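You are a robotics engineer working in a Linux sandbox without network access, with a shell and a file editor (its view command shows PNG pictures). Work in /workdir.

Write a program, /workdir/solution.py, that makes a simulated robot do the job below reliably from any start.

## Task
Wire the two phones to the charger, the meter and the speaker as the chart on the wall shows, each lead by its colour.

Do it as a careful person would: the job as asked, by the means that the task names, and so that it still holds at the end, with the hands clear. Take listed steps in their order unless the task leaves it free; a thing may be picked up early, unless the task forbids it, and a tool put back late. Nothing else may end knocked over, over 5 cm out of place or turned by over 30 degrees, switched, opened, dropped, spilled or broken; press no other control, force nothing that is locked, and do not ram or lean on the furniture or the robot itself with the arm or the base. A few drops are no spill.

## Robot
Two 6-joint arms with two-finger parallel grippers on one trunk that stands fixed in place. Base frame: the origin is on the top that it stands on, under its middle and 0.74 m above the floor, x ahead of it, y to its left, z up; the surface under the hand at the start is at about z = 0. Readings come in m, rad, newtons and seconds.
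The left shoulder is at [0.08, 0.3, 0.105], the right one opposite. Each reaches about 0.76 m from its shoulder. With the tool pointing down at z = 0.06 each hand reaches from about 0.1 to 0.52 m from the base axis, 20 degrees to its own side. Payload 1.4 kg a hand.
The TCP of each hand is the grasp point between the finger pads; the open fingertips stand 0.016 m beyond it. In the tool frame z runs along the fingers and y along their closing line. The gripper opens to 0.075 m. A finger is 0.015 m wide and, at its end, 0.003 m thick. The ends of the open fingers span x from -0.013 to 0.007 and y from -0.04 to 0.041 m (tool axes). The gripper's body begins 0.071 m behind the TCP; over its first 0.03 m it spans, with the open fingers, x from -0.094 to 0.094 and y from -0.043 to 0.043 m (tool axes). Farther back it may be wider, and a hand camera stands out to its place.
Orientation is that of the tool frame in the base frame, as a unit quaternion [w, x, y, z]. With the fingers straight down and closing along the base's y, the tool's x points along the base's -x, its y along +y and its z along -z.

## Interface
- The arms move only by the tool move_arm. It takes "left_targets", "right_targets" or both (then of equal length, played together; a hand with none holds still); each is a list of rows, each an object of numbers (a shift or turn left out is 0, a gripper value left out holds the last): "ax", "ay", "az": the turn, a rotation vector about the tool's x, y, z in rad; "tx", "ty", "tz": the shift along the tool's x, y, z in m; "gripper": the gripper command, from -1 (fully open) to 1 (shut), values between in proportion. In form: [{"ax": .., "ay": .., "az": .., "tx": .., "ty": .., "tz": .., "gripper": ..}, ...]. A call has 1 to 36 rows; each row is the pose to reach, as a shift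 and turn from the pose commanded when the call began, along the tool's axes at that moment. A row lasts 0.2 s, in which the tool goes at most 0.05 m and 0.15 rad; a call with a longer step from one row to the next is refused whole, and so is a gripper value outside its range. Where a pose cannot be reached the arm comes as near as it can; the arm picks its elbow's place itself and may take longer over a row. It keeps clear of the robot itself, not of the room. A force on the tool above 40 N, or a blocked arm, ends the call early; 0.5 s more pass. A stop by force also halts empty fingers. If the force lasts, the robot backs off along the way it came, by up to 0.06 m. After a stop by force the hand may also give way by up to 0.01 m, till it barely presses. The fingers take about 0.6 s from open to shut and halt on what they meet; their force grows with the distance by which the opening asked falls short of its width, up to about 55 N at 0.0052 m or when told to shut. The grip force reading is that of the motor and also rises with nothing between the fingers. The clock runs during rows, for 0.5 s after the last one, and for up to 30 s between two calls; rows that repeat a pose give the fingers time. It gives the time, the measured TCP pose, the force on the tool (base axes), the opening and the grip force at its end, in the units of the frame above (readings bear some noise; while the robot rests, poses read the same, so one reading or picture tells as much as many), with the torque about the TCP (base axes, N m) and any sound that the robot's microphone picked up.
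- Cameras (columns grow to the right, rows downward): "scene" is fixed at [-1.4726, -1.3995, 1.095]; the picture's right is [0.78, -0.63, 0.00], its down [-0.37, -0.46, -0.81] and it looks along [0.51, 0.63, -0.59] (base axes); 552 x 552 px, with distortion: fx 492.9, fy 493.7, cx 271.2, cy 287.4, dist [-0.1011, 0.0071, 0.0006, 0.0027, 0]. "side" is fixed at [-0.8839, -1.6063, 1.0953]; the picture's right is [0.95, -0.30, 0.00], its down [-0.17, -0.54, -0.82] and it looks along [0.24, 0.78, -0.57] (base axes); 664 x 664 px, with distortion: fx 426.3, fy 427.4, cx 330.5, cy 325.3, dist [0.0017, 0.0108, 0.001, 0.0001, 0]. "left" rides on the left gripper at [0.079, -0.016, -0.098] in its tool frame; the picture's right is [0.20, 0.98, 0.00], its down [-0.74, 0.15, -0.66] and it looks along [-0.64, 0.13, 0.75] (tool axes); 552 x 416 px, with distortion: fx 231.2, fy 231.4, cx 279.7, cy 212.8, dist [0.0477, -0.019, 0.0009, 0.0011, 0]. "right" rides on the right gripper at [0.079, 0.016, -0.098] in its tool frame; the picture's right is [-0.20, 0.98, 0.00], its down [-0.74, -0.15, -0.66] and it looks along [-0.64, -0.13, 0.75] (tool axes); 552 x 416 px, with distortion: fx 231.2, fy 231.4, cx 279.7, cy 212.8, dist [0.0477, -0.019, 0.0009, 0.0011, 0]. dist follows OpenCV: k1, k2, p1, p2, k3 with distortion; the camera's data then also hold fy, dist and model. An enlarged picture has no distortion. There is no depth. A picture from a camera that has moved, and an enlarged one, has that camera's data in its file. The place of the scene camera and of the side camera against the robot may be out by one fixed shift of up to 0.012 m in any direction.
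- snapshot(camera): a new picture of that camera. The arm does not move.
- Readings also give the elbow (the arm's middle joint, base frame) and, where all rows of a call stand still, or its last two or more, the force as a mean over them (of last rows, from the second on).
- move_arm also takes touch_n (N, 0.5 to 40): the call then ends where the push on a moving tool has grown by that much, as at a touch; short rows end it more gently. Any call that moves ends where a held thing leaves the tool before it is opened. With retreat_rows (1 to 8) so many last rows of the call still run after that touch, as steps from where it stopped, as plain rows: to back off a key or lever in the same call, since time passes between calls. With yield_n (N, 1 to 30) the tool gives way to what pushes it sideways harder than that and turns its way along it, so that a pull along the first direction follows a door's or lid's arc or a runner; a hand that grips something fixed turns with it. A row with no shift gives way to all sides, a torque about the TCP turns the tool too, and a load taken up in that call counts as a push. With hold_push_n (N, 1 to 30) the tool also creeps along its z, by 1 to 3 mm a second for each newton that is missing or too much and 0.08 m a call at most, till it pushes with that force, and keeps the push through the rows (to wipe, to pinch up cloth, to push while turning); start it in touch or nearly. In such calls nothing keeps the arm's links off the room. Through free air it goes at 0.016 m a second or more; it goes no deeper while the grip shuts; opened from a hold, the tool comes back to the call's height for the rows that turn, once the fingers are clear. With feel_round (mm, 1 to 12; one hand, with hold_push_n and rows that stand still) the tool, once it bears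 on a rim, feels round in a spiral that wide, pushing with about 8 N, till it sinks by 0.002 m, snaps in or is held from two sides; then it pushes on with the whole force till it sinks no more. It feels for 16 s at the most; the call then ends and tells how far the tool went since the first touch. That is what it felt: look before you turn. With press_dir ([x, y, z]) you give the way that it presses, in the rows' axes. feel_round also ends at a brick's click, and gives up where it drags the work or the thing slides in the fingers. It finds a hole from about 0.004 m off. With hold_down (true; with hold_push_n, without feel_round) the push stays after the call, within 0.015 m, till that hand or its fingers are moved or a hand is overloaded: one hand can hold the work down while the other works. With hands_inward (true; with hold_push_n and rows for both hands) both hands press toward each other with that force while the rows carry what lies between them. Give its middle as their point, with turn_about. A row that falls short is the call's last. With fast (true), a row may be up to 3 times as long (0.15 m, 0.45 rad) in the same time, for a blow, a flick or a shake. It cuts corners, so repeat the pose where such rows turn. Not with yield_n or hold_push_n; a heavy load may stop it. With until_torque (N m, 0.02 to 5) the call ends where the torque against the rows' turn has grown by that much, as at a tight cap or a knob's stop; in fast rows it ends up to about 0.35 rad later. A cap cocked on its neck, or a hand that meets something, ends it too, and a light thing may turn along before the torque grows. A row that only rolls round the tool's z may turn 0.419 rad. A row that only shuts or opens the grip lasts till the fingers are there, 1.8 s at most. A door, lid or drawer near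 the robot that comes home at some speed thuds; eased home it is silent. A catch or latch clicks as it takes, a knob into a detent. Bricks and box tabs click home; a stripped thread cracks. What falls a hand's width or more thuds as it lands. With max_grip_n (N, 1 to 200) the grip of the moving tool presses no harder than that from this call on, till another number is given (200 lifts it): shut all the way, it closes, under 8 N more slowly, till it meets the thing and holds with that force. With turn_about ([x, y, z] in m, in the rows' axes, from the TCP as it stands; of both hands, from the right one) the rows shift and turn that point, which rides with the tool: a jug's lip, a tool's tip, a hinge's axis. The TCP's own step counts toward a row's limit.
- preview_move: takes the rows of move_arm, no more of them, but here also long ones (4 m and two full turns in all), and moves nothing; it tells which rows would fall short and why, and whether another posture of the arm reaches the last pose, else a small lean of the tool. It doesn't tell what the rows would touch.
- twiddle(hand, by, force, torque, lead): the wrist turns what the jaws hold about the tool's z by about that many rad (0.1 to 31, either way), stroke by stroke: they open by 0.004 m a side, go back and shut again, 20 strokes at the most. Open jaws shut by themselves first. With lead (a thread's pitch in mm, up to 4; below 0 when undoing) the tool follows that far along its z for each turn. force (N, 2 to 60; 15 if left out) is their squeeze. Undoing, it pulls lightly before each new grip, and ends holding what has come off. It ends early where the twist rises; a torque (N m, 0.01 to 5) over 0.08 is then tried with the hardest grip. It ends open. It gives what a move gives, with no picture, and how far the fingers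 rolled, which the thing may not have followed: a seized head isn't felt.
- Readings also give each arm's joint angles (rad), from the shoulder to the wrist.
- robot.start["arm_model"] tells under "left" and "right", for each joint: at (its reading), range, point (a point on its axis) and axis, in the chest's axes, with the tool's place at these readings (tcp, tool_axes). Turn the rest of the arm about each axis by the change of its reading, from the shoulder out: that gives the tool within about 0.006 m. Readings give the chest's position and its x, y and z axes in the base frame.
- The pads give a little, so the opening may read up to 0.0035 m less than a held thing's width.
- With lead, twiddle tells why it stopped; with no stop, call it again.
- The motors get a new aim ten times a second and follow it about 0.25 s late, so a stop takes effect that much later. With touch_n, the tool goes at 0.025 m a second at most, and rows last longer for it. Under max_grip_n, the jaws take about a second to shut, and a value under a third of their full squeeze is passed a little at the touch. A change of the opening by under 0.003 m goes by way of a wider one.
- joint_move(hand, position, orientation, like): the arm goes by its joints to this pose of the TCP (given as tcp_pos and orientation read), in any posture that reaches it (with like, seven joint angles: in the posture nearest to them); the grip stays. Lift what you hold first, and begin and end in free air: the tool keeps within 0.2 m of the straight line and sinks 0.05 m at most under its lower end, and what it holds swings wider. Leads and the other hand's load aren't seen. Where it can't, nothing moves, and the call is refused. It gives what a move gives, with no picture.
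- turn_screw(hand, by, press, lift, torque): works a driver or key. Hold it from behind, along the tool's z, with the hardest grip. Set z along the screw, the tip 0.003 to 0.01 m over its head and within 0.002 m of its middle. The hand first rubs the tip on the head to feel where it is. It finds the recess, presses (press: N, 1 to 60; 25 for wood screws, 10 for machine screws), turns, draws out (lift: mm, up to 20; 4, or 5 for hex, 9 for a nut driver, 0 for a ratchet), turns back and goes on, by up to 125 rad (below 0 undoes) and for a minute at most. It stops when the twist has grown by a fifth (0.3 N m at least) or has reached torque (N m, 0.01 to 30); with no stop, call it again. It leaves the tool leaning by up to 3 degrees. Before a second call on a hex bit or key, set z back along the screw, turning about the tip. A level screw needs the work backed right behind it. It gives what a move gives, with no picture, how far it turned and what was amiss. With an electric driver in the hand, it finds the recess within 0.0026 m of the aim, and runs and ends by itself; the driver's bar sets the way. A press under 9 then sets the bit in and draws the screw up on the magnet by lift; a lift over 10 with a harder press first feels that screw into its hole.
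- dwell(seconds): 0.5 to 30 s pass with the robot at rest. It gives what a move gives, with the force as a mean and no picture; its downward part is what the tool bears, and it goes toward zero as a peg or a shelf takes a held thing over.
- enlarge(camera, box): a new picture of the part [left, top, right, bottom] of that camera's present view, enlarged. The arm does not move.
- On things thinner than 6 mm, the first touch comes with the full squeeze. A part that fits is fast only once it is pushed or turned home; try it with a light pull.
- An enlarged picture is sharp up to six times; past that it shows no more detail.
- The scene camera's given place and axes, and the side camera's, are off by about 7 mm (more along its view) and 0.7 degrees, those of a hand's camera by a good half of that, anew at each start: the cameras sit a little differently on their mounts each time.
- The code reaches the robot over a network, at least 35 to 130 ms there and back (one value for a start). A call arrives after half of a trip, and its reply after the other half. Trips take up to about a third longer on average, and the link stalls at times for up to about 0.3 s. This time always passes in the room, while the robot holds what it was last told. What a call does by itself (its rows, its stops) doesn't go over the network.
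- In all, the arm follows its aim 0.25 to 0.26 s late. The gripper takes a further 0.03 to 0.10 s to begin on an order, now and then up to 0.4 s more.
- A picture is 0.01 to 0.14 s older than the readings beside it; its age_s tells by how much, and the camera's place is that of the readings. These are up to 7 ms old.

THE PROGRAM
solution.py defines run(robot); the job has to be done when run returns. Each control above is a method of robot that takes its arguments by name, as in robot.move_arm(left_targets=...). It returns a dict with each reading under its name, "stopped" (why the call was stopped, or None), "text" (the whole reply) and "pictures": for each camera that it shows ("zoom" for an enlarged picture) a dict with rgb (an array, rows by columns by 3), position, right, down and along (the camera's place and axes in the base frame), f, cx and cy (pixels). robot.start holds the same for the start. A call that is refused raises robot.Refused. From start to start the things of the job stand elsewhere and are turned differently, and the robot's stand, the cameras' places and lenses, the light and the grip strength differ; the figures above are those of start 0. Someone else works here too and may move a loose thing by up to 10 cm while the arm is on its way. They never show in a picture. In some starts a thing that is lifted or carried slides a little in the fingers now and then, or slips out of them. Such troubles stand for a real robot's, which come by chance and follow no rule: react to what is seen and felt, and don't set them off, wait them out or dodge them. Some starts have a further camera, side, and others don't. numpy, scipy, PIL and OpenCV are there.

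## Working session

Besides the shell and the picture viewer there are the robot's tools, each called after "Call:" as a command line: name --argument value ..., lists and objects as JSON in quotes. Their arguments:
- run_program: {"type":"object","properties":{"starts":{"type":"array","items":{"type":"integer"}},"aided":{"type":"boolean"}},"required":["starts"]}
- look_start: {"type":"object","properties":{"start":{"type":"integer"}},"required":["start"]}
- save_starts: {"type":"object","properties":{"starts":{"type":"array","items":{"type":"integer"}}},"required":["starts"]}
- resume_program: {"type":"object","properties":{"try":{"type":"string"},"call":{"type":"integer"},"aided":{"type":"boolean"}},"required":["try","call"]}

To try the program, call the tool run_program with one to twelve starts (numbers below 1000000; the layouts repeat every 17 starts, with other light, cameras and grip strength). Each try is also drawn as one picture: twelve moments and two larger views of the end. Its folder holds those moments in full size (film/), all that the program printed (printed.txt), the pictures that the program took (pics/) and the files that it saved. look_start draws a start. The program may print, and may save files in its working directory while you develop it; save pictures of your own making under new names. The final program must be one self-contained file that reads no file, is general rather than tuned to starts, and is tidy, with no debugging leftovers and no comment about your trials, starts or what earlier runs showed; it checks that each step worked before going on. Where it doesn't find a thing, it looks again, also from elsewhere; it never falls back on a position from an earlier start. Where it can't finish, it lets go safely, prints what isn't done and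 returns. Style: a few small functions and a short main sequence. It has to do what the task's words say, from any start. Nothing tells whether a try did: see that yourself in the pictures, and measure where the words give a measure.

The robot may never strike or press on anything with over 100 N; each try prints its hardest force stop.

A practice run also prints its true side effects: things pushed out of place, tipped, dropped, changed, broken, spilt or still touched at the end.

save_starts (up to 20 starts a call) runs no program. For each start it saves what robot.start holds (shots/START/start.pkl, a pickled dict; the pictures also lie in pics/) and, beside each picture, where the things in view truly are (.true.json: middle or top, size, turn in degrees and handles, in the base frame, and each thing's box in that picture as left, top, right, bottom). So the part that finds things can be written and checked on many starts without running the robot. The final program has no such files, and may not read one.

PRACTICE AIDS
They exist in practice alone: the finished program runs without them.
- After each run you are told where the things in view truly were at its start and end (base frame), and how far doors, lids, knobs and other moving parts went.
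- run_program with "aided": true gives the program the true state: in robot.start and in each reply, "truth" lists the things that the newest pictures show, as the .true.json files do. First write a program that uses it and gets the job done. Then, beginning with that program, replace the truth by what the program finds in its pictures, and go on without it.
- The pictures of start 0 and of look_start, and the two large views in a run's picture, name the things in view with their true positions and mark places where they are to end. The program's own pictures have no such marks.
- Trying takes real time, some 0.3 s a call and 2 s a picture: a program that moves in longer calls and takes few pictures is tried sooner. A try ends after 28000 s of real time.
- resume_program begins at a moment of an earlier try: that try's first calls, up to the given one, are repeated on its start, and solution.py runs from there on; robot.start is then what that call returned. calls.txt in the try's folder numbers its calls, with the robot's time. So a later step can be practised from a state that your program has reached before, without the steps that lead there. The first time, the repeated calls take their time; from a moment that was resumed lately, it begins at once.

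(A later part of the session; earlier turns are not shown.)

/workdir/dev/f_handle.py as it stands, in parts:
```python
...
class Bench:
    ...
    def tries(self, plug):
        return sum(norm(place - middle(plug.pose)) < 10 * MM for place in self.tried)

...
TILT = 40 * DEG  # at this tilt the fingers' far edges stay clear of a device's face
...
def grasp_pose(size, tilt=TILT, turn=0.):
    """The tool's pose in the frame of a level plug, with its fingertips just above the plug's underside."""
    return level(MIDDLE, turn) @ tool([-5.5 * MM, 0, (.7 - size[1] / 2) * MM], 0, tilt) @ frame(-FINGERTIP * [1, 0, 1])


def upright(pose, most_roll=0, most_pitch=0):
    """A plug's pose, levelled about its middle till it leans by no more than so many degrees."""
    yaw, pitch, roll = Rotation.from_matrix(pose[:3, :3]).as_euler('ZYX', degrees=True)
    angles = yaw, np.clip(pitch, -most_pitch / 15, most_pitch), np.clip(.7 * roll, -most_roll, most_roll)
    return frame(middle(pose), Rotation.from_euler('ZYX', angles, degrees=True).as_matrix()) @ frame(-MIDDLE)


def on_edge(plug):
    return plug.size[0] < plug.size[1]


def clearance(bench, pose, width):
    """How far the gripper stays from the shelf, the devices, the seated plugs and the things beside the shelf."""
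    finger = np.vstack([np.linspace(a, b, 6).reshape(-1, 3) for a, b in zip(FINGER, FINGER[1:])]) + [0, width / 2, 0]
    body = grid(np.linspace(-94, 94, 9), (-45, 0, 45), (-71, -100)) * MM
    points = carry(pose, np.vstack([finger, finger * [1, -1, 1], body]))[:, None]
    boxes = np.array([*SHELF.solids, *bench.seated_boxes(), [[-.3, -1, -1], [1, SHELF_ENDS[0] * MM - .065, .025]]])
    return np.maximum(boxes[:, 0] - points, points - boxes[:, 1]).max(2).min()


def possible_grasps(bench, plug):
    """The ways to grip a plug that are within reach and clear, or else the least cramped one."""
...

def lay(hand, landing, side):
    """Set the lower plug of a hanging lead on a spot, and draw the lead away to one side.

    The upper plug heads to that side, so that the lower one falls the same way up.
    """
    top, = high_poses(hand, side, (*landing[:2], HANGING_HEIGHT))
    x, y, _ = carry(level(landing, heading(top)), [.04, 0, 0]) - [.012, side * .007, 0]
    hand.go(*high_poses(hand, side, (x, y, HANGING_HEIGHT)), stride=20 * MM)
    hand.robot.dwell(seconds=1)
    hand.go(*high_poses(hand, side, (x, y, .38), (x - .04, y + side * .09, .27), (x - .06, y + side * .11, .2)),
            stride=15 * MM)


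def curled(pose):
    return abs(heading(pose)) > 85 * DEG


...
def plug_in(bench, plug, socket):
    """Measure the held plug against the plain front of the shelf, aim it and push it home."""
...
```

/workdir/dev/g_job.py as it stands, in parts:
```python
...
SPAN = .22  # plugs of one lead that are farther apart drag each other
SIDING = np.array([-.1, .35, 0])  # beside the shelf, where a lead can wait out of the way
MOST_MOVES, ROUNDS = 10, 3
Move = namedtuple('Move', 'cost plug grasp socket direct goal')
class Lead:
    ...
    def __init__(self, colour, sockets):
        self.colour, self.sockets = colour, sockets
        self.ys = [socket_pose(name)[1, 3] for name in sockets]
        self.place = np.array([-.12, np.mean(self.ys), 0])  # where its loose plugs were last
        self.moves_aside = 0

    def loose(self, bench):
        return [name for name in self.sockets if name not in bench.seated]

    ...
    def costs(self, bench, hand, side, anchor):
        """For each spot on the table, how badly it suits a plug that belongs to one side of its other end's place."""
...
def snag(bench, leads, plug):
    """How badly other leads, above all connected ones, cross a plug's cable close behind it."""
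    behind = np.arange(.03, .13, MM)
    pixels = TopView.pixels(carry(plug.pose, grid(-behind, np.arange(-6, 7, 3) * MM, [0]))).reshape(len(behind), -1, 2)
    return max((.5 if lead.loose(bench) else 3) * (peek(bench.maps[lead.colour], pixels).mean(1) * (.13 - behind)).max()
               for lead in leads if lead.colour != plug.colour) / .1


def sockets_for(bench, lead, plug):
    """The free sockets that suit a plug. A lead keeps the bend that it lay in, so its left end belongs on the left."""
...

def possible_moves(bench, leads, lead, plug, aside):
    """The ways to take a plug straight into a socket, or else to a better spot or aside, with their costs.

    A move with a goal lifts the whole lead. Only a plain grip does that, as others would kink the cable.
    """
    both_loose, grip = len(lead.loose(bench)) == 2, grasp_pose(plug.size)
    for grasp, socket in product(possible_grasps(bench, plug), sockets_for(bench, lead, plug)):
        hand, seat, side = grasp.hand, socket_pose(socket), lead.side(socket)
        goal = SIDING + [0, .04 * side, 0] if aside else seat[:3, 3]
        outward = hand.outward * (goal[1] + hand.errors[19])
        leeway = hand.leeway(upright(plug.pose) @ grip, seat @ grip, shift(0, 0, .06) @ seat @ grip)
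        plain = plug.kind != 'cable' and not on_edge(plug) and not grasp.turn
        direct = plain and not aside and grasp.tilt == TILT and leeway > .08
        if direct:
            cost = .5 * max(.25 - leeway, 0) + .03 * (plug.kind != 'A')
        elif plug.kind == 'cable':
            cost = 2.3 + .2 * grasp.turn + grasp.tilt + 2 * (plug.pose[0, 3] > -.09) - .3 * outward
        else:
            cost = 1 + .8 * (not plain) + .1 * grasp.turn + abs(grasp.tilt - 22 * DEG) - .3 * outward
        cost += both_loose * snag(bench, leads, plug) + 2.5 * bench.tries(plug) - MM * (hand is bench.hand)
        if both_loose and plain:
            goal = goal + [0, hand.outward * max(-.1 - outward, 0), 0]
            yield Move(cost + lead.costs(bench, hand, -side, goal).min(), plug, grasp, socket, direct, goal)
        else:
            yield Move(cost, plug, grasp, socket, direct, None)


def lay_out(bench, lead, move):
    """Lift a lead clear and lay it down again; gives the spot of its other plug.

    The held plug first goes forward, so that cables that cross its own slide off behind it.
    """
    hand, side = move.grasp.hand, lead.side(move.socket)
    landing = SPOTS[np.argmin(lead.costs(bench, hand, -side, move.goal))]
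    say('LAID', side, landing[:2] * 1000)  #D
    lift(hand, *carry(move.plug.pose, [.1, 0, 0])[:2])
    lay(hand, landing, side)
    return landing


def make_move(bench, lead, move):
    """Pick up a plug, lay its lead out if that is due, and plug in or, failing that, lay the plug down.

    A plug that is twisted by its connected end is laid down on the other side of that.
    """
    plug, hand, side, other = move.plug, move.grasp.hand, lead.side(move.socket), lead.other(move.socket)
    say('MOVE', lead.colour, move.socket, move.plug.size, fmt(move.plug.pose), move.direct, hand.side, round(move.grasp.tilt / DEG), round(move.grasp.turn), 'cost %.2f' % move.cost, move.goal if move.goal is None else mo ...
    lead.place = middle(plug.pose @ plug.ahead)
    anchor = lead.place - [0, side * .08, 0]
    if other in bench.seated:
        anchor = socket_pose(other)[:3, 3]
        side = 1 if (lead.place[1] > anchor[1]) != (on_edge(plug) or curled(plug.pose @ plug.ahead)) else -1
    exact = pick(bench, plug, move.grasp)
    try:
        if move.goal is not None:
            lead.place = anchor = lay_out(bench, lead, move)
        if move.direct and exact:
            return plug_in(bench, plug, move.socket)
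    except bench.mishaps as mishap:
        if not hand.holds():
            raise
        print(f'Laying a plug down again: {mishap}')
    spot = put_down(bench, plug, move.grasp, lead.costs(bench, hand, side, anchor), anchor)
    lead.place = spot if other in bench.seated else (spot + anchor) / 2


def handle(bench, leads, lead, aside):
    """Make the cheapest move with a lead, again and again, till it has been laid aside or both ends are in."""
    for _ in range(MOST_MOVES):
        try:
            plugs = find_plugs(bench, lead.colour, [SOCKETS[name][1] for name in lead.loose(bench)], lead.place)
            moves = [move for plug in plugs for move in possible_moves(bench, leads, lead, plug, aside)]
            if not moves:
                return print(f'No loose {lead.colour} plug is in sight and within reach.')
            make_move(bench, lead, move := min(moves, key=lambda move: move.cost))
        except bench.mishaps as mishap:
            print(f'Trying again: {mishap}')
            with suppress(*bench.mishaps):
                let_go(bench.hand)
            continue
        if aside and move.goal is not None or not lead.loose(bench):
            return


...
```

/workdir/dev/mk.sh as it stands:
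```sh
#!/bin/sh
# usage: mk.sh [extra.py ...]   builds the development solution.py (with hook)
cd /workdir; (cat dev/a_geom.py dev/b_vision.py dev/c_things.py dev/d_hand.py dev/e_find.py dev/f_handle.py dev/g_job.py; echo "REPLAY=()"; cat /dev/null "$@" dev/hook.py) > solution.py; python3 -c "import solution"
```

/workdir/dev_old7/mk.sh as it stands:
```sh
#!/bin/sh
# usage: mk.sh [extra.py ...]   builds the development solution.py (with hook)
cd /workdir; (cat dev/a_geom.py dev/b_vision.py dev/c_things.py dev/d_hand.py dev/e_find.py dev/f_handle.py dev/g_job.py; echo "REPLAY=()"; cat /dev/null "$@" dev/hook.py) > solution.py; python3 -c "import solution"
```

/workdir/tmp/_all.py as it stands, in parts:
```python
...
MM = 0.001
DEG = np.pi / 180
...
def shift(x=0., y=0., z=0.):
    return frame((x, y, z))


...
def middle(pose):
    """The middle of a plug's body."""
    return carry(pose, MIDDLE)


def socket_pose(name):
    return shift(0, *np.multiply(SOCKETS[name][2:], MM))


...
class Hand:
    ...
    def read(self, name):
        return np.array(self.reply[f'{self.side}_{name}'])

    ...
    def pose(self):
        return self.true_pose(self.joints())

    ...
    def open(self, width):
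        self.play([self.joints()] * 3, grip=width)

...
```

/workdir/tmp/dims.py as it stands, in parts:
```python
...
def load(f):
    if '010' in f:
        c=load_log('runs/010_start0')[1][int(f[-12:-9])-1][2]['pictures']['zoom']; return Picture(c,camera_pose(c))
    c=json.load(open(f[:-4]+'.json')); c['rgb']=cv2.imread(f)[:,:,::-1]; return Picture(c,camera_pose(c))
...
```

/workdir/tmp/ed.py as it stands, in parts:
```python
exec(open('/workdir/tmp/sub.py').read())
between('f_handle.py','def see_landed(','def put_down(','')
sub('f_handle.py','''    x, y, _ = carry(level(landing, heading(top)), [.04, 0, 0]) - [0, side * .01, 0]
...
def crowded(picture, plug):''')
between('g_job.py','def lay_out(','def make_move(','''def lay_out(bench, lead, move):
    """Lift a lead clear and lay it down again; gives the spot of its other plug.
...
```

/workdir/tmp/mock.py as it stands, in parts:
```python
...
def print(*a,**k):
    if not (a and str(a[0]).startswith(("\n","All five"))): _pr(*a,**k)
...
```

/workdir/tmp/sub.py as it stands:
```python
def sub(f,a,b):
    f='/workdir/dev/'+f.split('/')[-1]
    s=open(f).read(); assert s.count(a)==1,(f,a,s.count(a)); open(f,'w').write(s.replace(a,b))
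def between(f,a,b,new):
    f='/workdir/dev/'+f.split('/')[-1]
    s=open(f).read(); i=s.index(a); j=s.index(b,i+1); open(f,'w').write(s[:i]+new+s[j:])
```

Call:
resume_program --try "025_start76" --call 53

```text
start 76: the program ran to its end; ended at 315 s after 110 calls; force stops 0; side effects: ts purple lead b is still touched; picture: runs/027_start76/film.png
truly, at the start (base frame, m): black lead middle [0.283, 0.241, 0.002]; black plug middle [0.388, 0.266, 0.005], turned -91.0 degrees; black plug middle [0.387, 0.212, 0.005], turned -91.0 degrees; orange lead middle [0.271, 0.151, 0.002]; orange plug middle [0.376, 0.166, 0.005], turned -97.0 degrees; orange plug middle [0.369, 0.112, 0.004], turned -97.0 degrees; red lead middle [0.291, -0.025, 0.003]; red plug middle [0.397, -0.029, 0.006], turned -79.0 degrees; purple lead middle [0.286, -0.079, 0.003]; purple plug middle [0.389, -0.099, 0.005], turned -108.0 degrees; purple plug middle [0.369, -0.138, 0.004], turned -112.0 degrees; blue lead middle [0.325, -0.278, 0.002]; blue plug middle [0.421, -0.237, 0.004], turned -82.0 degrees; blue plug middle [0.43, -0.291, 0.005], turned -82.0 degrees; test speaker middle [0.499, 0.225, 0.066], turned -90.0 degrees; red swivel cap middle [0.308, -0.33, 0.007], turned -90.0 degrees
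truly, at the end (base frame, m): black lead middle [0.283, 0.241, 0.002]; black plug middle [0.388, 0.266, 0.005], turned -91.0 degrees; black plug middle [0.387, 0.212, 0.005], turned -91.0 degrees; orange lead middle [0.271, 0.151, 0.002]; orange plug middle [0.376, 0.166, 0.005], turned -97.0 degrees; orange plug middle [0.369, 0.112, 0.004], turned -97.0 degrees; red lead middle [0.363, -0.142, 0.006]; red plug middle [0.396, -0.062, 0.006], turned 173.0 degrees; red plug middle [0.418, -0.047, 0.007], turned 147.0 degrees; purple lead middle [0.218, -0.003, 0.003]; purple plug middle [0.318, -0.009, 0.006], turned -105.0 degrees; purple plug middle [0.31, -0.063, 0.004], turned -112.0 degrees; blue lead middle [0.325, -0.278, 0.002]; blue plug middle [0.421, -0.237, 0.004], turned -82.0 degrees; blue plug middle [0.43, -0.291, 0.005], turned -82.0 degrees; charge meter middle [0.494, -0.116, 0.052], turned -90.0 degrees
                                                                                                                                                                                                                                                                                                                                                                                                                                                                                                                                                                                                                                                                                                                                                                                                                                                                                                                                                                                                                                                                                                                                                                                                                                                                                                                                                                                                                                                                                                                   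                                                                                                                                                                                                                                                                                                                                  .
Traceback (most recent call last):
  File "solution.py", line 1441, in run
    try: _main(REC)
         ~~~~~^^^^^
  File "solution.py", line 1356, in run
    connect(bench, leads)
    ~~~~~~~^^^^^^^^^^^^^^
  File "solution.py", line 1331, in connect
    handle(bench, leads, lead, aside=False)
    ~~~~~~^^^^^^^^^^^^^^^^^^^^^^^^^^^^^^^^^
  File "solution.py", line 1311, in handle
    make_move(bench, lead, move := min(moves, key=lambda move: move.cost))
    ~~~~~~~~~^^^^^^^^^^^^^^^^^^^^^^^^^^^^^^^^^^^^^^^^^^^^^^^^^^^^^^^^^^^^^
  File "solution.py", line 1294, in make_move
    return plug_in(bench, plug, move.socket)
  File "solution.py", line 1389, in plug_in
    raise RuntimeError('done')
RuntimeError: done
```

```bash
cd /workdir && grep -E "RESULT|TROUBLE|LAID|width|!\[" runs/027_start76/printed.txt | cut -c1-260; ls runs/027_start76 runs/027_start76/pics | head -80
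```

```text
[47]  width 15.299999999999999 (16, 9) 12.7
[49] LAID 1 [-120. -240.]
[68] RESULT A [((16, 9), '[-133.9 -62.1 3.3 | 2.3 7.6 -9.5]'), ((13, 8), '[-145.7 -132.9 2.6 | 1.3 0.2 -23.2]')]
[73]  width 15.4 (16, 9) 11.8
[90] RESULT A [((16, 9), '[-134.5 -62.2 3.5 | 2.6 7.2 -13.2]'), ((13, 8), '[-140.3 -117.8 2.6 | 1.5 0.4 -20.7]')]
[95]  width 15.299999999999999 (16, 9) 10.1
[112] RESULT A [((13, 8), '[-140.4 -116.7 2.4 | 1.4 -0.2 -20.2]'), ((16, 9), '[-134.0 -61.3 3.6 | 2.2 7.3 -12.9]')]
[117]  width 12.3 (13, 8) 12.9
[134] RESULT C [((16, 9), '[-143.2 -58.4 3.0 | -0.6 4.5 23.0]'), ((13, 8), '[-138.1 -146.6 2.4 | -1.0 0.7 4.6]')]
[139]  width 15.699999999999998 (16, 9) 10.1
[156] RESULT A [((16, 9), '[-133.8 -61.9 3.3 | 2.7 7.5 -13.6]'), ((13, 8), '[-139.6 -115.8 2.3 | 1.8 0.2 -20.7]')]
[161]  width 12.399999999999999 (13, 8) 13.0
runs/027_start76:
calls.txt
d031_chart.jpg
d033_over.jpg
d035_over.jpg
d038_over.jpg
d040_over.jpg
d041_examine.jpg
d042_examine.jpg
d044_examine.jpg
d048_shut.jpg
d064_over.jpg
d066_over.jpg
d067_examine.jpg
d068_examine.jpg
d070_examine.jpg
d074_shut.jpg
d086_over.jpg
d088_over.jpg
d089_examine.jpg
d090_examine.jpg
d092_examine.jpg
d096_shut.jpg
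d108_over.jpg
d110_over.jpg
d111_examine.jpg
d112_examine.jpg
d114_examine.jpg
d118_shut.jpg
d130_over.jpg
d132_over.jpg
d133_examine.jpg
d134_examine.jpg
d136_examine.jpg
d140_shut.jpg
d152_over.jpg
d154_over.jpg
d155_examine.jpg
d156_examine.jpg
d158_examine.jpg
d162_shut.jpg
film
film.png
log.pkl
pics
printed.txt
solution.py

runs/027_start76/pics:
071_zoom.json
071_zoom.png
082_zoom.json
082_zoom.png
085_zoom.json
085_zoom.png
086_zoom.json
086_zoom.png
087_zoom.json
087_zoom.png
089_zoom.json
089_zoom.png
094_zoom.json
094_zoom.png
098_zoom.json
098_zoom.png
109_zoom.json
109_zoom.png
111_zoom.json
111_zoom.png
112_zoom.json
112_zoom.png
113_zoom.json
113_zoom.png
115_zoom.json
115_zoom.png
120_zoom.json
120_zoom.png
124_zoom.json
124_zoom.png
135_zoom.json
```

```bash
cd /workdir && R=runs/027_start76; python3 tmp/mm.py tmp/m.jpg 3 460 $R/d066_over.jpg $R/d088_over.jpg $R/d110_over.jpg $R/d132_over.jpg $R/d154_over.jpg $R/d068_examine.jpg; cat tmp/mm.py; python3 - <<'E'
import json,glob
for f in sorted(glob.glob('/workdir/runs/027_start76/pics/*.json')):
    j=json.load(open(f)); print(f[-14:], j.get('position'))
E
```

```text
import sys,cv2,numpy as np,json,os
# usage: mm.py out cols cell files...   (hand pictures are turned upright)
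out=sys.argv[1]; cols=int(sys.argv[2]); cell=int(sys.argv[3]); fs=[f for f in sys.argv[4:] if os.path.exists(f)]
ims=[]
for f in fs:
    im=cv2.imread(f)
    j=f[:-4]+'.json'
    if os.path.exists(j):
        c=json.load(open(j))
        if 'down' in c and c['down'][2]>0: im=np.rot90(im,2)
    s=cell/max(im.shape[:2])
    im=cv2.resize(im,None,fx=s,fy=s,interpolation=cv2.INTER_AREA if s<1 else cv2.INTER_CUBIC)
    im=np.ascontiguousarray(im)
    p=f.split('/')
    cv2.putText(im,(p[1][:3]+' ' if p[0]=='runs' else '')+p[-1][:-4],(4,14),0,0.45,(0,255,255),1)
    ims.append(im)
rows=[]
for i in range(0,len(ims),cols):
    g=ims[i:i+cols]; h=max(x.shape[0] for x in g)
    r=np.zeros((h,cell*cols,3),np.uint8)
    for k,x in enumerate(g): r[:x.shape[0],k*cell:k*cell+x.shape[1]]=x
    rows.append(r)
cv2.imwrite(out,np.vstack(rows))
/071_zoom.json [-1.2928, -1.2577, 1.2921]
/082_zoom.json [0.1288, -0.0626, 0.239]
/085_zoom.json [0.1935, -0.0657, 0.2404]
/086_zoom.json [0.1935, -0.0657, 0.2404]
/087_zoom.json [0.1935, -0.0657, 0.2404]
/089_zoom.json [0.2386, 0.0121, 0.1623]
/094_zoom.json [0.2333, 0.0159, 0.0989]
/098_zoom.json [-1.2928, -1.2577, 1.2921]
/109_zoom.json [0.1269, -0.0664, 0.2378]
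/111_zoom.json [0.1948, -0.0605, 0.2399]
/112_zoom.json [0.1948, -0.0605, 0.2399]
/113_zoom.json [0.1948, -0.0605, 0.2399]
/115_zoom.json [0.2396, 0.0178, 0.1639]
/120_zoom.json [0.2348, 0.0217, 0.098]
/124_zoom.json [-1.2928, -1.2577, 1.2921]
/135_zoom.json [0.1295, -0.0623, 0.2401]
/137_zoom.json [0.1911, -0.0659, 0.2387]
/138_zoom.json [0.1911, -0.0659, 0.2387]
/139_zoom.json [0.1911, -0.0659, 0.2387]
/141_zoom.json [0.2402, -0.0209, 0.1592]
/145_zoom.json [0.228, -0.0192, 0.0856]
/149_zoom.json [-1.2928, -1.2577, 1.2921]
/159_zoom.json [0.1276, -0.0634, 0.2401]
/161_zoom.json [0.1953, -0.062, 0.2408]
/162_zoom.json [0.1953, -0.062, 0.2408]
/163_zoom.json [0.1953, -0.062, 0.2408]
/165_zoom.json [0.2227, -0.0494, 0.1643]
/170_zoom.json [0.2154, -0.0509, 0.0979]
/173_zoom.json [-1.2928, -1.2577, 1.2921]
/184_zoom.json [0.1295, -0.0627, 0.2381]
/186_zoom.json [0.1949, -0.063, 0.2411]
/187_zoom.json [0.1949, -0.0629, 0.2411]
/188_zoom.json [0.1949, -0.0629, 0.2411]
/190_zoom.json [0.2385, -0.0211, 0.1591]
/194_zoom.json [0.2297, -0.017, 0.0858]
```

View /workdir/tmp/m.jpg

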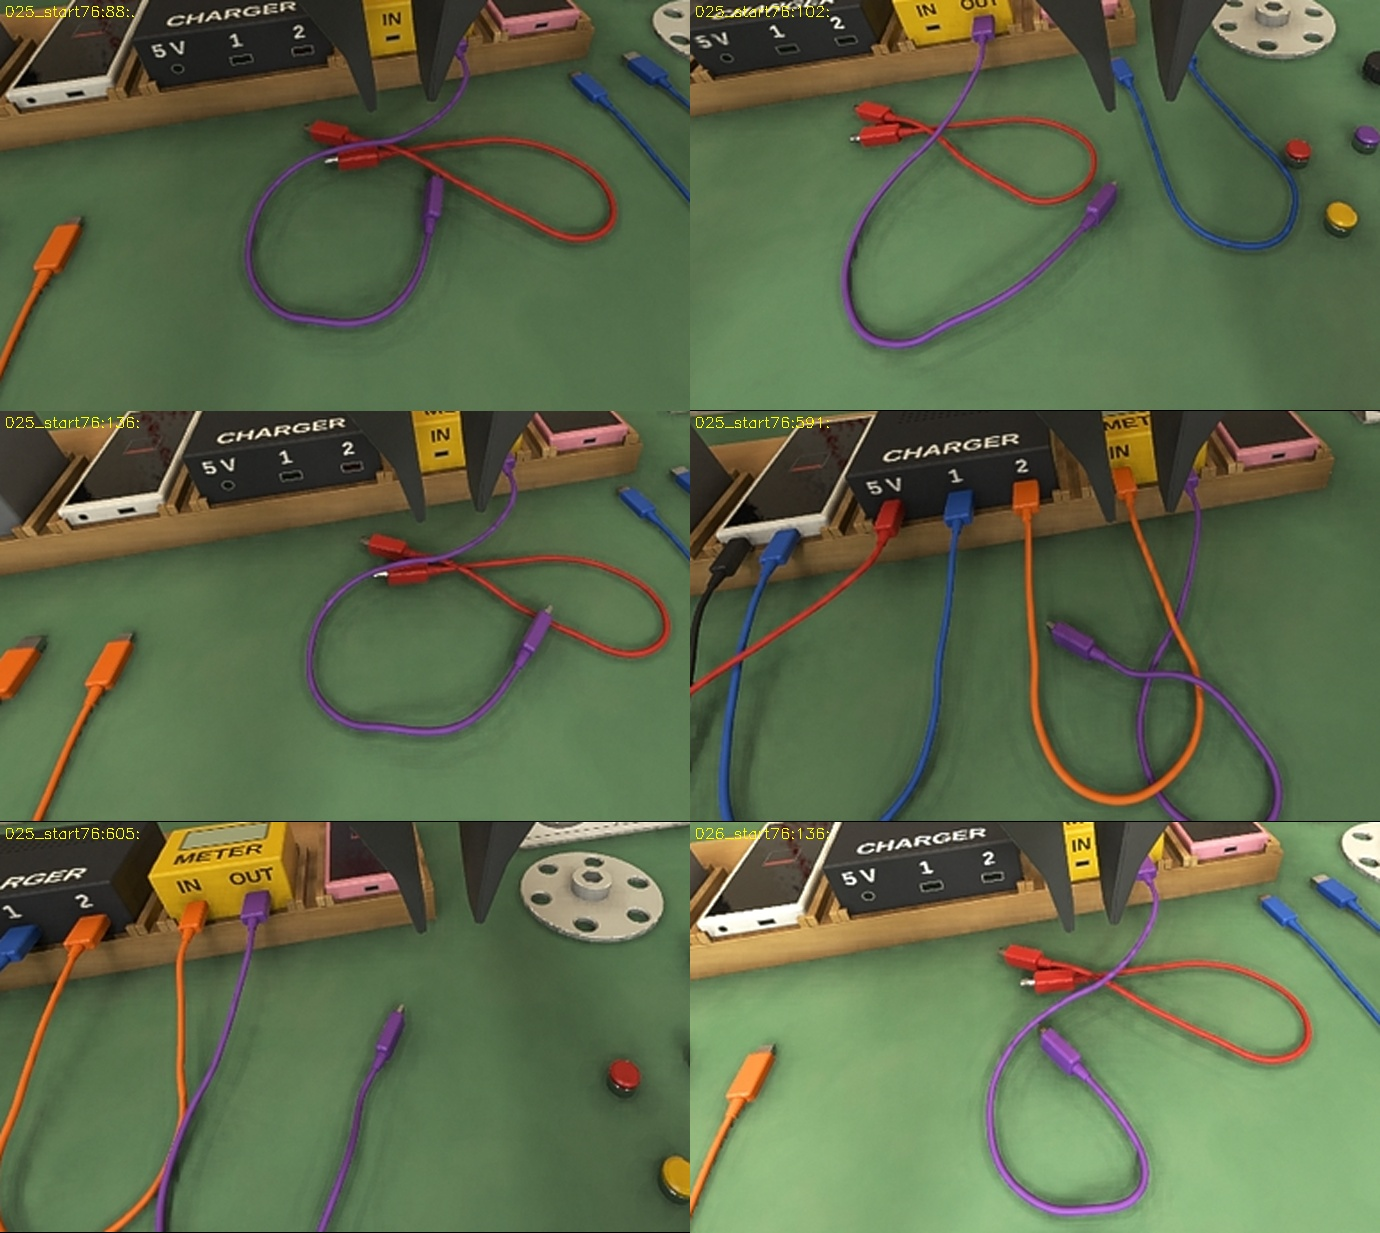

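```bash
cd /workdir && cp -r dev dev_old8
python3 - <<'E'
exec(open('/workdir/tmp/sub.py').read())
print(open('/workdir/tmp/sub.py').read())
E
cat tmp/mock.py | head -120
```

```text
def sub(f,a,b):
    f='/workdir/dev/'+f.split('/')[-1]
    s=open(f).read(); assert s.count(a)==1,(f,a,s.count(a)); open(f,'w').write(s.replace(a,b))
def between(f,a,b,new):
    f='/workdir/dev/'+f.split('/')[-1]
    s=open(f).read(); i=s.index(a); j=s.index(b,i+1); open(f,'w').write(s[:i]+new+s[j:])

exec(open('/workdir/tmp/lib.py').read())
import json,glob
VERB=len(sys.argv)>1
def layout(s):
    things={}
    for f in glob.glob(f'shots/{s}/pics/*.true.json'):
        for t in json.load(open(f))['things']: things[(t['name'],tuple(t['centre']))]=t
    ref={'test speaker':(.035,.175),'charge meter':(.03,-.166),'pink phone':(.067,-.263),'bench charger':(.045,-.04)}
    o=[np.array(t['centre'][:2])-ref[t['name']] for t in things.values() if t['name'] in ref][0]
    P={}
    for c in LEAD_COLOURS:
        L=[t for t in things.values() if t['name']==c+' lead']
        if L:
            k=np.array(L[0]['corners'])[:,:2]-o; k=k[np.argsort(k[:,0])]; d=unit(k[2:].mean(0)-k[:2].mean(0)); m=k[2:].mean(0)+.022*d
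            n=np.array([-d[1],d[0]]); P[c]=[level([*(m+sg*.027*n),.005],np.arctan2(d[1],d[0]))@frame(-MIDDLE) for sg in (1,-1)]
        else:
            y={'blue':-.265,'orange':.08}[c]; P[c]=[level([-.12,y+sg*.027,.005]) for sg in (1,-1)]
    return o,P
COL=dict(zip(SOCKETS,('red','black','black','blue','red','blue','orange','orange','purple','purple')))
class Mock:
    Refused=KeyError
    def __init__(s,start): s.start=start; s.r=dict(start); s.t=0; s.calls=0; s.pics=0; s.lim=9
    def move_arm(s,max_grip_n=None,**k):
        (key,rows),=k.items(); side=key.split('_')[0]; h=H[side]; assert 1<=len(rows)<=36
        base=h.reading(); last=np.eye(4); q=h.joints()
        for r in rows:
            p=nudge(np.array([r[k] for k in ROW_KEYS])); g=gap(last,p); assert norm(g[:3])<.05 and norm(g[3:])<.15,g; last=p
            q=h.solve(base@p,lambda j:h.forward(j)[0],q); s.lim=min(s.lim,*(q-h.limits[:,0]),*(h.limits[:,1]-q))
            if 'gripper' in r: s.r[side+'_width']=(1-r['gripper'])/2*.075 or W['size'][0]*MM-.0005
        p=base@last; s.r=dict(s.r); s.r[side+'_tcp_pos']=p[:3,3]; s.r[side+'_orientation']=np.roll(Rotation.from_matrix(p[:3,:3]).as_quat(),1)
        s.r[side+'_joint angles']=np.insert(q,2,0); s.t+=.2*len(rows)+.7; s.r['clock']=round(s.t); s.r['stopped']=None; s.calls+=1
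        return s.r
class Pic:
    def __init__(s,pose): s.pose=pose; s.free=np.zeros((4,4),np.float32); s.hsv=np.zeros((4,4,3),np.float32)
    def cover(s,*a): pass
    def pixels(s,p): return p[...,:2]*0
    def match(s,*a): return [1]
def look(s,*a): R.pics+=1; return Pic(s.pose()@s.eye)
Hand.look=look; Hand.hide_fingers=lambda s,p,*a:p; Hand.calibrate_eye=lambda s:None
see_shelf=lambda h,p:True; show=lambda *a:None; chart_colours=lambda p:tuple(COL.values())
LOG=[]
Mock.dwell=lambda s,**k:s.r
_pr=print
def print(*a,**k):
    if not (a and str(a[0]).startswith(("\n","All five"))): _pr(*a,**k)
def say(*a):
    if a[0] in('MOVE','PUT','ORDER'): LOG.append(a)
    if VERB and a[0] in('MOVE','PUT','ORDER','SEATED','WAY','LAID'): print(*a)
def px(p): return tuple(((np.array(p)[:2]-TABLE[0,0,:2])/MM).astype(int)[::-1].tolist())
_TV=TopView
class TopView:
    pixels=staticmethod(_TV.pixels)
    def __init__(s,p): s.pose=p.pose; s.free=np.ones(TABLE.shape[:2])
    def shows(s,c):
        m=np.zeros(TABLE.shape[:2],np.float32); ends=[]
        for n in SOCKETS:
            if COL[n]==c:
                w=socket_pose(n) if n in B.seated else W[n]
                cv2.line(m,px(carry(w,[0,0,0])),px(carry(w,[-.18,0,0])),1,4); cv2.line(m,px(carry(w,[0,0,0])),px(carry(w,[-.026,0,0])),1,12); ends.append(px(carry(w,[-.19,0,0])))
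        cv2.line(m,*ends,1,4); return m
def spot_plugs(p,c,least): return [W[n] for n in SOCKETS if COL[n]==c and n not in B.seated]
def spot_cable(*a): return []
def examine(p,c,kinds,near):
    n=min((n for n in SOCKETS if COL[n]==c and n not in B.seated),key=lambda n:norm(middle(W[n])-near)); k=SOCKETS[n][1]; return Plug(c,k,PLUGS[k][:2],W[n])
def fit(shape,pics,prior,*a): return prior,None,1.
crowded=covered=lambda *a:False
inspect=lambda *a:None
_push=push
def push(bench,tip,length,seat,pose):
    def loc(*a):
        bench.hand.heard='snap'; p=bench.hand.look(); p.pose=shift(.004)@p.pose; return p,True
    bench.locate=loc; ok=_push(bench,tip,length,seat,pose); del bench.locate; return ok
_mp=make_move
def make_move(bench,lead,m):
    W['size']=m.plug.size; W['m']=(lead,m)
    _mp(bench,lead,m); W[m.socket]=level([*W.get('spot',(0,0))[:2],.004])@frame(-MIDDLE)
_pd=put_down
def put_down(*a):
    W['spot']=_pd(*a); return W['spot']
_lay=lay
def lay(hand,landing,side):
    _lay(hand,landing,side); lead,m=W['m']; W[lead.other(m.socket)]=level([*landing[:2],.004],-side*.6)@frame(-MIDDLE); LOG.append(('LAY',landing*1000))
_hp=high_poses
def high_poses(hand,side,*places):
    p=_hp(hand,side,*places)
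    if len(p)<len(places): print('   no high pose',hand.side,side,np.array(places)+hand.errors[18:])
    say('WAY',side,[(round(heading(q)/DEG),round(np.arccos(-q[2,2])/DEG)) for q in p])
    return p
_reach=Hand.reach
def reach(s,t,j):
    try: return _reach(s,t,j)
    except Trouble:
        print("   REACH",[f.name+":%d"%f.lineno for f in traceback.extract_stack()[-5:-1]],s.side,fmt(t),j.round(2),"from",fmt(s.pose()),"leeway",s.leeway(t)); raise
Hand.reach=reach
_B=Bench.__init__
def init(s,robot):
    global H,B; _B(s,robot); H={h.side:h for h in s.hands}; B=s
    for h in s.hands: h.errors[18:20]=O
Bench.__init__=init
VERB=len(sys.argv)==2
for s in map(int,sys.argv[1:] or range(17)):
    O,P=layout(s); W={}
    for c in P:
        for n,p in zip([n for n in SOCKETS if COL[n]==c],P[c]): W[n]=p
    R=Mock(pickle.load(open(f'shots/{s}/start.pkl','rb'))); LOG.clear(); t=time.time(); _main(R)
    print(s,'t',round(R.t),'calls',R.calls,'pics',R.pics,'lim %.2f'%R.lim,'cpu %.0f'%(time.time()-t),' '.join((a[1][:3]+('' if a[5] else '>')+a[6][0]+('' if a[10] is None else '%s%s'%(SOCKETS[a[2]][1][0],a[9][5:]))) if a[0]=='MOVE' else '(%d,%d,%d)'%(a[1][0],a[1][1],a[2]) if a[0]=='PUT' else '<%d,%d>'%tuple(a[1][:2]) if a[0]=='LAY' else '|' for a in LOG))
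```

```bash
cd /workdir && python3 - <<'E'
exec(open('/workdir/tmp/sub.py').read())
g='g_job.py'
sub(g,"MOST_MOVES, ROUNDS = 10, 3","MOST_LIFTS, MOST_MOVES, ROUNDS = 3, 11, 3")
sub(g,"        self.moves_aside = 0\n","        self.moves_aside, self.lifts = 0, 0\n")
between(g,"def possible_moves(","def lay_out(",'''def laid_out(lead, socket, others):
    """Whether a lead has been lifted clear, and its other plug has come to lie flat where it can wait."""
    for other in others:
        way, twisted = middle(other.pose) - socket_pose(socket)[:3, 3], curled(other.pose) or leans(other)
        if other.kind != 'cable' and not twisted and way[1] * lead.side(socket) < -.02 and norm(way) < SPAN + .03:
            return lead.lifts > 0
    return lead.lifts >= MOST_LIFTS


def possible_moves(bench, leads, lead, plug, others, aside):
    """The ways to take a plug straight into a socket, or else to a better spot or aside, with their costs.

    A move with a goal lifts the whole lead. Only a plain grip does that, as others would kink the cable.
    """
    both_loose, grip = len(lead.loose(bench)) == 2, grasp_pose(plug.size)
    for grasp, socket in product(possible_grasps(bench, plug), sockets_for(bench, lead, plug)):
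        hand, seat, side = grasp.hand, socket_pose(socket), lead.side(socket)
        goal = SIDING + [0, .04 * side, 0] if aside else seat[:3, 3]
        outward = hand.outward * (goal[1] + hand.errors[19])
        leeway = hand.leeway(upright(plug.pose) @ grip, seat @ grip, shift(0, 0, .06) @ seat @ grip)
        plain = plug.kind != 'cable' and not on_edge(plug) and not grasp.turn
        ready = not both_loose or not aside and laid_out(lead, socket, others)
        direct = plain and ready and grasp.tilt == TILT and leeway > .08
        if direct:
            cost = .5 * max(.25 - leeway, 0) + .03 * (plug.kind != 'A')
        elif plug.kind == 'cable':
            cost = 2.3 + .2 * grasp.turn + grasp.tilt + 2 * (plug.pose[0, 3] > -.09) - .3 * outward
        else:
            cost = 1 + .8 * (not plain) + .1 * grasp.turn + abs(grasp.tilt - 22 * DEG) - .3 * outward
        cost += 2.5 * bench.tries(plug) - MM * (hand is bench.hand)
        if both_loose and not direct:
            cost += snag(bench, leads, plug)
        if both_loose and plain and not direct:
            goal = goal + [0, hand.outward * max(-.1 - outward, 0), 0]
            yield Move(cost + lead.costs(bench, hand, -side, goal).min(), plug, grasp, socket, direct, goal)
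        else:
            yield Move(cost, plug, grasp, socket, direct, None)


''')
sub(g,"    lay(hand, landing, side)\n    return landing","    lay(hand, landing, side)\n    lead.lifts += 1\n    return landing")
sub(g,'''"""Pick up a plug, lay its lead out if that is due, and plug in or, failing that, lay the plug down.''','''"""Pick up a plug and plug it in; or lay its lead out, or just move it, and put it down.''')
sub(g,'''        if move.direct and exact:
            return plug_in(bench, plug, move.socket)
''','''        elif move.direct and exact:
            lead.place = anchor
            return plug_in(bench, plug, move.socket)
''')
sub(g,'''    for _ in range(MOST_MOVES):
        try:''','''    lead.lifts = 0
    for _ in range(MOST_MOVES):
        try:''')
sub(g,'''            moves = [move for plug in plugs for move in possible_moves(bench, leads, lead, plug, aside)]
''','''            moves = [move for i, plug in enumerate(plugs)
                     for move in possible_moves(bench, leads, lead, plug, plugs[:i] + plugs[i + 1:], aside)]
''')
f='f_handle.py'
sub(f,'''def clearance(''','''def leans(plug):
    """Whether a flat plug stands on its edge, or is on its way there."""
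    return on_edge(plug) or plug.size[0] > plug.size[1] and abs(plug.pose[2, 1]) > np.sin(25 * DEG)


def clearance(''')
E
sed -n '/^def make_move/,/^def handle/p' dev/g_job.py
```

```text
def make_move(bench, lead, move):
    """Pick up a plug and plug it in; or lay its lead out, or just move it, and put it down.

    A plug that is twisted by its connected end is laid down on the other side of that.
    """
    plug, hand, side, other = move.plug, move.grasp.hand, lead.side(move.socket), lead.other(move.socket)
    say('MOVE', lead.colour, move.socket, move.plug.size, fmt(move.plug.pose), move.direct, hand.side, round(move.grasp.tilt / DEG), round(move.grasp.turn), 'cost %.2f' % move.cost, move.goal if move.goal is None else move.goal[:2] * 1000, hand.reply['clock'])  #D
    lead.place = middle(plug.pose @ plug.ahead)
    anchor = lead.place - [0, side * .08, 0]
    if other in bench.seated:
        anchor = socket_pose(other)[:3, 3]
        side = 1 if (lead.place[1] > anchor[1]) != (on_edge(plug) or curled(plug.pose @ plug.ahead)) else -1
    exact = pick(bench, plug, move.grasp)
    try:
        if move.goal is not None:
            lead.place = anchor = lay_out(bench, lead, move)
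        elif move.direct and exact:
            lead.place = anchor
            return plug_in(bench, plug, move.socket)
    except bench.mishaps as mishap:
        if not hand.holds():
            raise
        print(f'Laying a plug down again: {mishap}')
    spot = put_down(bench, plug, move.grasp, lead.costs(bench, hand, side, anchor), anchor)
    lead.place = spot if other in bench.seated else (spot + anchor) / 2


def handle(bench, leads, lead, aside):
```

```bash
cd /workdir && python3 - <<'E'
exec(open('/workdir/tmp/sub.py').read())
g='g_job.py'
sub(g,'''    lead.place = middle(plug.pose @ plug.ahead)
    anchor = lead.place - [0, side * .08, 0]
    if other in bench.seated:
        anchor = socket_pose(other)[:3, 3]
        side = 1 if (lead.place[1] > anchor[1]) != (on_edge(plug) or curled(plug.pose @ plug.ahead)) else -1
''','''    place = middle(plug.pose @ plug.ahead)
    lead.place, anchor = place - [0, side * .04, 0], place - [0, side * .08, 0]
    if other in bench.seated:
        lead.place, anchor = place, socket_pose(other)[:3, 3]
        side = 1 if (place[1] > anchor[1]) != (on_edge(plug) or curled(plug.pose @ plug.ahead)) else -1
''')
sub(g,'''            lead.place = anchor
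            return plug_in''','''            return plug_in''')
E
sh dev/mk.sh && sed -i "s/(a\[1\]\[:3\]+('' if a\[5\] else '>')/(a[1][:3]+('' if a[5] else '>')/" tmp/mock.py && time python3 tmp/mock.py 0 1 2 3 4 5 6 7 8 9 10 11 12 13 14 15 16
```

```text
0 t 654 calls 285 pics 159 lim 0.08 cpu 29 | ora>lA0.88 <-120,310> (-120,390,0) | bla>lj0.96 <-120,70> (-120,150,0) blal blal | red>lb1.01 <-120,50> (-120,200,0) redl redl | pur>lA0.95 <-130,250> (-80,340,0) | blu>rA1.01 <-120,50> (-120,-50,0) blur blur | ora>lA1.03 <-120,-160> (-120,-90,0) orar orar | pur>lC1.24 <-120,30> (-120,-110,0) pur>rA1.85 <-120,-270> (-120,-190,0) purr purr
1 t 553 calls 253 pics 146 lim 0.09 cpu 25 | ora>lA0.85 <-120,310> (-120,390,0) | bla>lj1.22 <-120,80> (-120,160,0) blal blal | red>lb0.98 <-120,50> (-120,200,0) redl redl | blu>rA1.04 <-120,50> (-120,-50,0) blul blul | pur>rC0.95 <-120,-180> (-120,-260,0) purr purr | ora>lA1.02 <-120,-140> (-120,-90,0) oral oral
2 t 551 calls 253 pics 146 lim 0.07 cpu 26 | ora>lA0.84 <-120,310> (-120,390,0) | bla>lj0.91 <-120,70> (-120,150,0) blal blal | red>lb0.97 <-120,50> (-120,200,0) redl redl | blu>lC0.98 <-120,-40> (-120,50,0) blul blul | pur>rC0.97 <-120,-180> (-120,-260,0) purr purr | ora>lA1.01 <-120,-140> (-120,-90,0) oral oral
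3 t 553 calls 254 pics 146 lim 0.07 cpu 25 | ora>lA0.87 <-120,310> (-120,390,0) | bla>lj0.94 <-120,80> (-120,160,0) blal blal | red>lb1.00 <-120,50> (-120,200,0) redl redl | blu>rA1.02 <-120,50> (-120,-50,0) blur blul | pur>rC0.94 <-120,-180> (-120,-260,0) purr purr | ora>lA1.04 <-120,-140> (-120,-90,0) oral orar
4 t 552 calls 254 pics 146 lim 0.07 cpu 27 | ora>lA0.87 <-120,310> (-120,390,0) | bla>lj0.94 <-120,70> (-120,150,0) blal blal | red>lb1.00 <-120,50> (-120,200,0) redl redl | blu>rA1.02 <-120,50> (-120,-50,0) blur blul | pur>rC0.94 <-120,-180> (-120,-260,0) purr purr | ora>lA1.04 <-120,-140> (-120,-90,0) oral orar
5 t 560 calls 254 pics 146 lim 0.08 cpu 26 | bla>lj0.97 <-120,180> (-120,120,0) blal blal | ora>lA0.88 <-120,310> (-120,390,0) | red>lb1.01 <-120,50> (-120,200,0) redl redl | blu>rA1.01 <-120,50> (-120,-50,0) blur blur | pur>rC0.92 <-120,-180> (-120,-260,0) purr purr | ora>lA1.05 <-120,-140> (-120,-90,0) orar orar
6 t 557 calls 253 pics 146 lim 0.05 cpu 23 | ora>lA0.87 <-110,320> (-120,400,0) | bla>lj0.94 <-100,70> (-90,150,0) blal blal | red>lb0.99 <-100,50> (-80,200,0) redl redl | blu>rA1.04 <-120,50> (-120,-50,0) blul blul | pur>rC0.95 <-120,-180> (-120,-260,0) purr purr | ora>lA1.02 <-120,-140> (-120,-90,0) oral oral
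7 t 553 calls 253 pics 146 lim 0.07 cpu 25 | ora>lA0.84 <-120,310> (-120,390,0) | bla>lj0.93 <-120,180> (-120,100,0) blal blal | red>lb0.97 <-120,50> (-120,200,0) redl redl | blu>lC0.98 <-120,-50> (-120,50,0) blul blul | pur>rC0.97 <-120,-180> (-120,-260,0) purr purr | ora>lA1.01 <-120,-140> (-120,-90,0) oral oral
8 t 553 calls 254 pics 146 lim 0.07 cpu 27 | pur>rC0.94 <-120,-180> (-120,-250,0) purr purr | ora>lA0.87 <-120,310> (-120,390,0) | bla>lj0.94 <-120,70> (-120,150,0) blal blal | red>lb1.00 <-120,50> (-120,200,0) redl redl | blu>rA1.02 <-120,50> (-120,-50,0) blur blul | ora>lA1.04 <-120,-140> (-120,-90,0) oral orar
9 t 549 calls 253 pics 146 lim 0.09 cpu 27 | ora>lA0.85 <-120,310> (-120,390,0) | bla>lj0.93 <-120,80> (-120,160,0) blal blal | red>lb0.98 <-120,50> (-120,200,0) redl redl | blu>rA1.04 <-120,50> (-120,-50,0) blul blul | pur>rC0.95 <-120,-180> (-120,-260,0) purr purr | ora>lA1.02 <-120,-140> (-120,-90,0) oral oral
10 t 558 calls 253 pics 146 lim 0.05 cpu 28 | ora>lA0.84 <-120,310> (-120,390,0) | bla>lj0.94 <-90,70> (-80,150,0) blal blal | red>lb0.97 <-90,50> (-80,200,0) redl redl | blu>lA1.00 <-100,50> (-120,-50,0) blul blul | pur>rC0.97 <-120,-180> (-120,-260,0) purr purr | ora>lA1.01 <-120,-140> (-120,-90,0) oral oral
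11 t 542 calls 247 pics 146 lim 0.08 cpu 24 | ora>lA0.82 <-120,310> (-120,390,0) | bla>lj0.93 <-80,70> (-80,150,0) blal blal | red>lb0.96 <-80,50> (-90,200,0) redl redl | blu>lC0.97 <-100,-50> (-90,50,0) blul blul | pur>rC0.98 <-120,-180> (-120,-260,0) purr purr | ora>lA0.99 <-120,-140> (-120,-90,0) oral oral
12 t 508 calls 235 pics 138 lim 0.08 cpu 23 | pur>rC0.95 <-120,-180> (-120,-260,0) purr purr | ora>lC1.12 <-120,-70> (-120,-140,0) oral oral | bla>lj0.97 <-90,170> (-90,120,0) blal blal | red>lb1.02 <-120,60> (-120,-20,0) redl redl | blu>lA1.00 <-120,50> (-120,-40,0) blul blul
13 t 555 calls 254 pics 146 lim 0.07 cpu 32 | bla>lj0.96 <-120,180> (-150,120,0) blal blal | ora>lA0.87 <-120,310> (-120,390,0) | red>lb1.00 <-120,50> (-120,200,0) redl redl | blu>rA1.02 <-120,50> (-120,-50,0) blur blul | pur>rC0.94 <-120,-180> (-120,-260,0) purr purr | ora>lA1.04 <-120,-140> (-120,-90,0) oral orar
14 t 557 calls 254 pics 146 lim 0.07 cpu 30 | ora>lA0.94 <-120,310> (-120,390,0) | bla>lj0.96 <-120,180> (-120,110,0) blal blal | red>lb1.00 <-120,50> (-120,200,0) redl redl | blu>rA1.02 <-120,50> (-120,-50,0) blur blul | pur>rC0.94 <-120,-180> (-120,-260,0) purr purr | ora>lA1.04 <-120,-140> (-120,-90,0) oral orar
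15 t 559 calls 254 pics 146 lim 0.08 cpu 36 | ora>lA0.88 <-120,310> (-120,390,0) | bla>lj0.96 <-120,70> (-120,150,0) blal blal | red>lb1.01 <-120,50> (-120,200,0) redl redl | blu>rA1.01 <-120,50> (-120,-50,0) blur blur | pur>rC0.92 <-120,-180> (-120,-260,0) purr purr | ora>lA1.05 <-120,-140> (-120,-90,0) orar orar
16 t 556 calls 254 pics 146 lim 0.07 cpu 33 | bla>lj0.96 <-120,180> (-100,120,0) blal blal | pur>rC0.94 <-120,-180> (-120,-250,0) purr purr | ora>lC0.89 <-120,390> (-120,310,0) | red>lb1.00 <-120,50> (-120,200,0) redl redl | blu>rC1.06 <-120,-50> (-120,50,0) blur blul | ora>lA1.04 <-120,-140> (-120,-90,0) oral orar
real	7m47.728s
user	7m57.192s
sys	0m2.574s
```

```bash
cd /workdir && python3 -c "import solution" && grep -c "" solution.py
```

```text
1442
```

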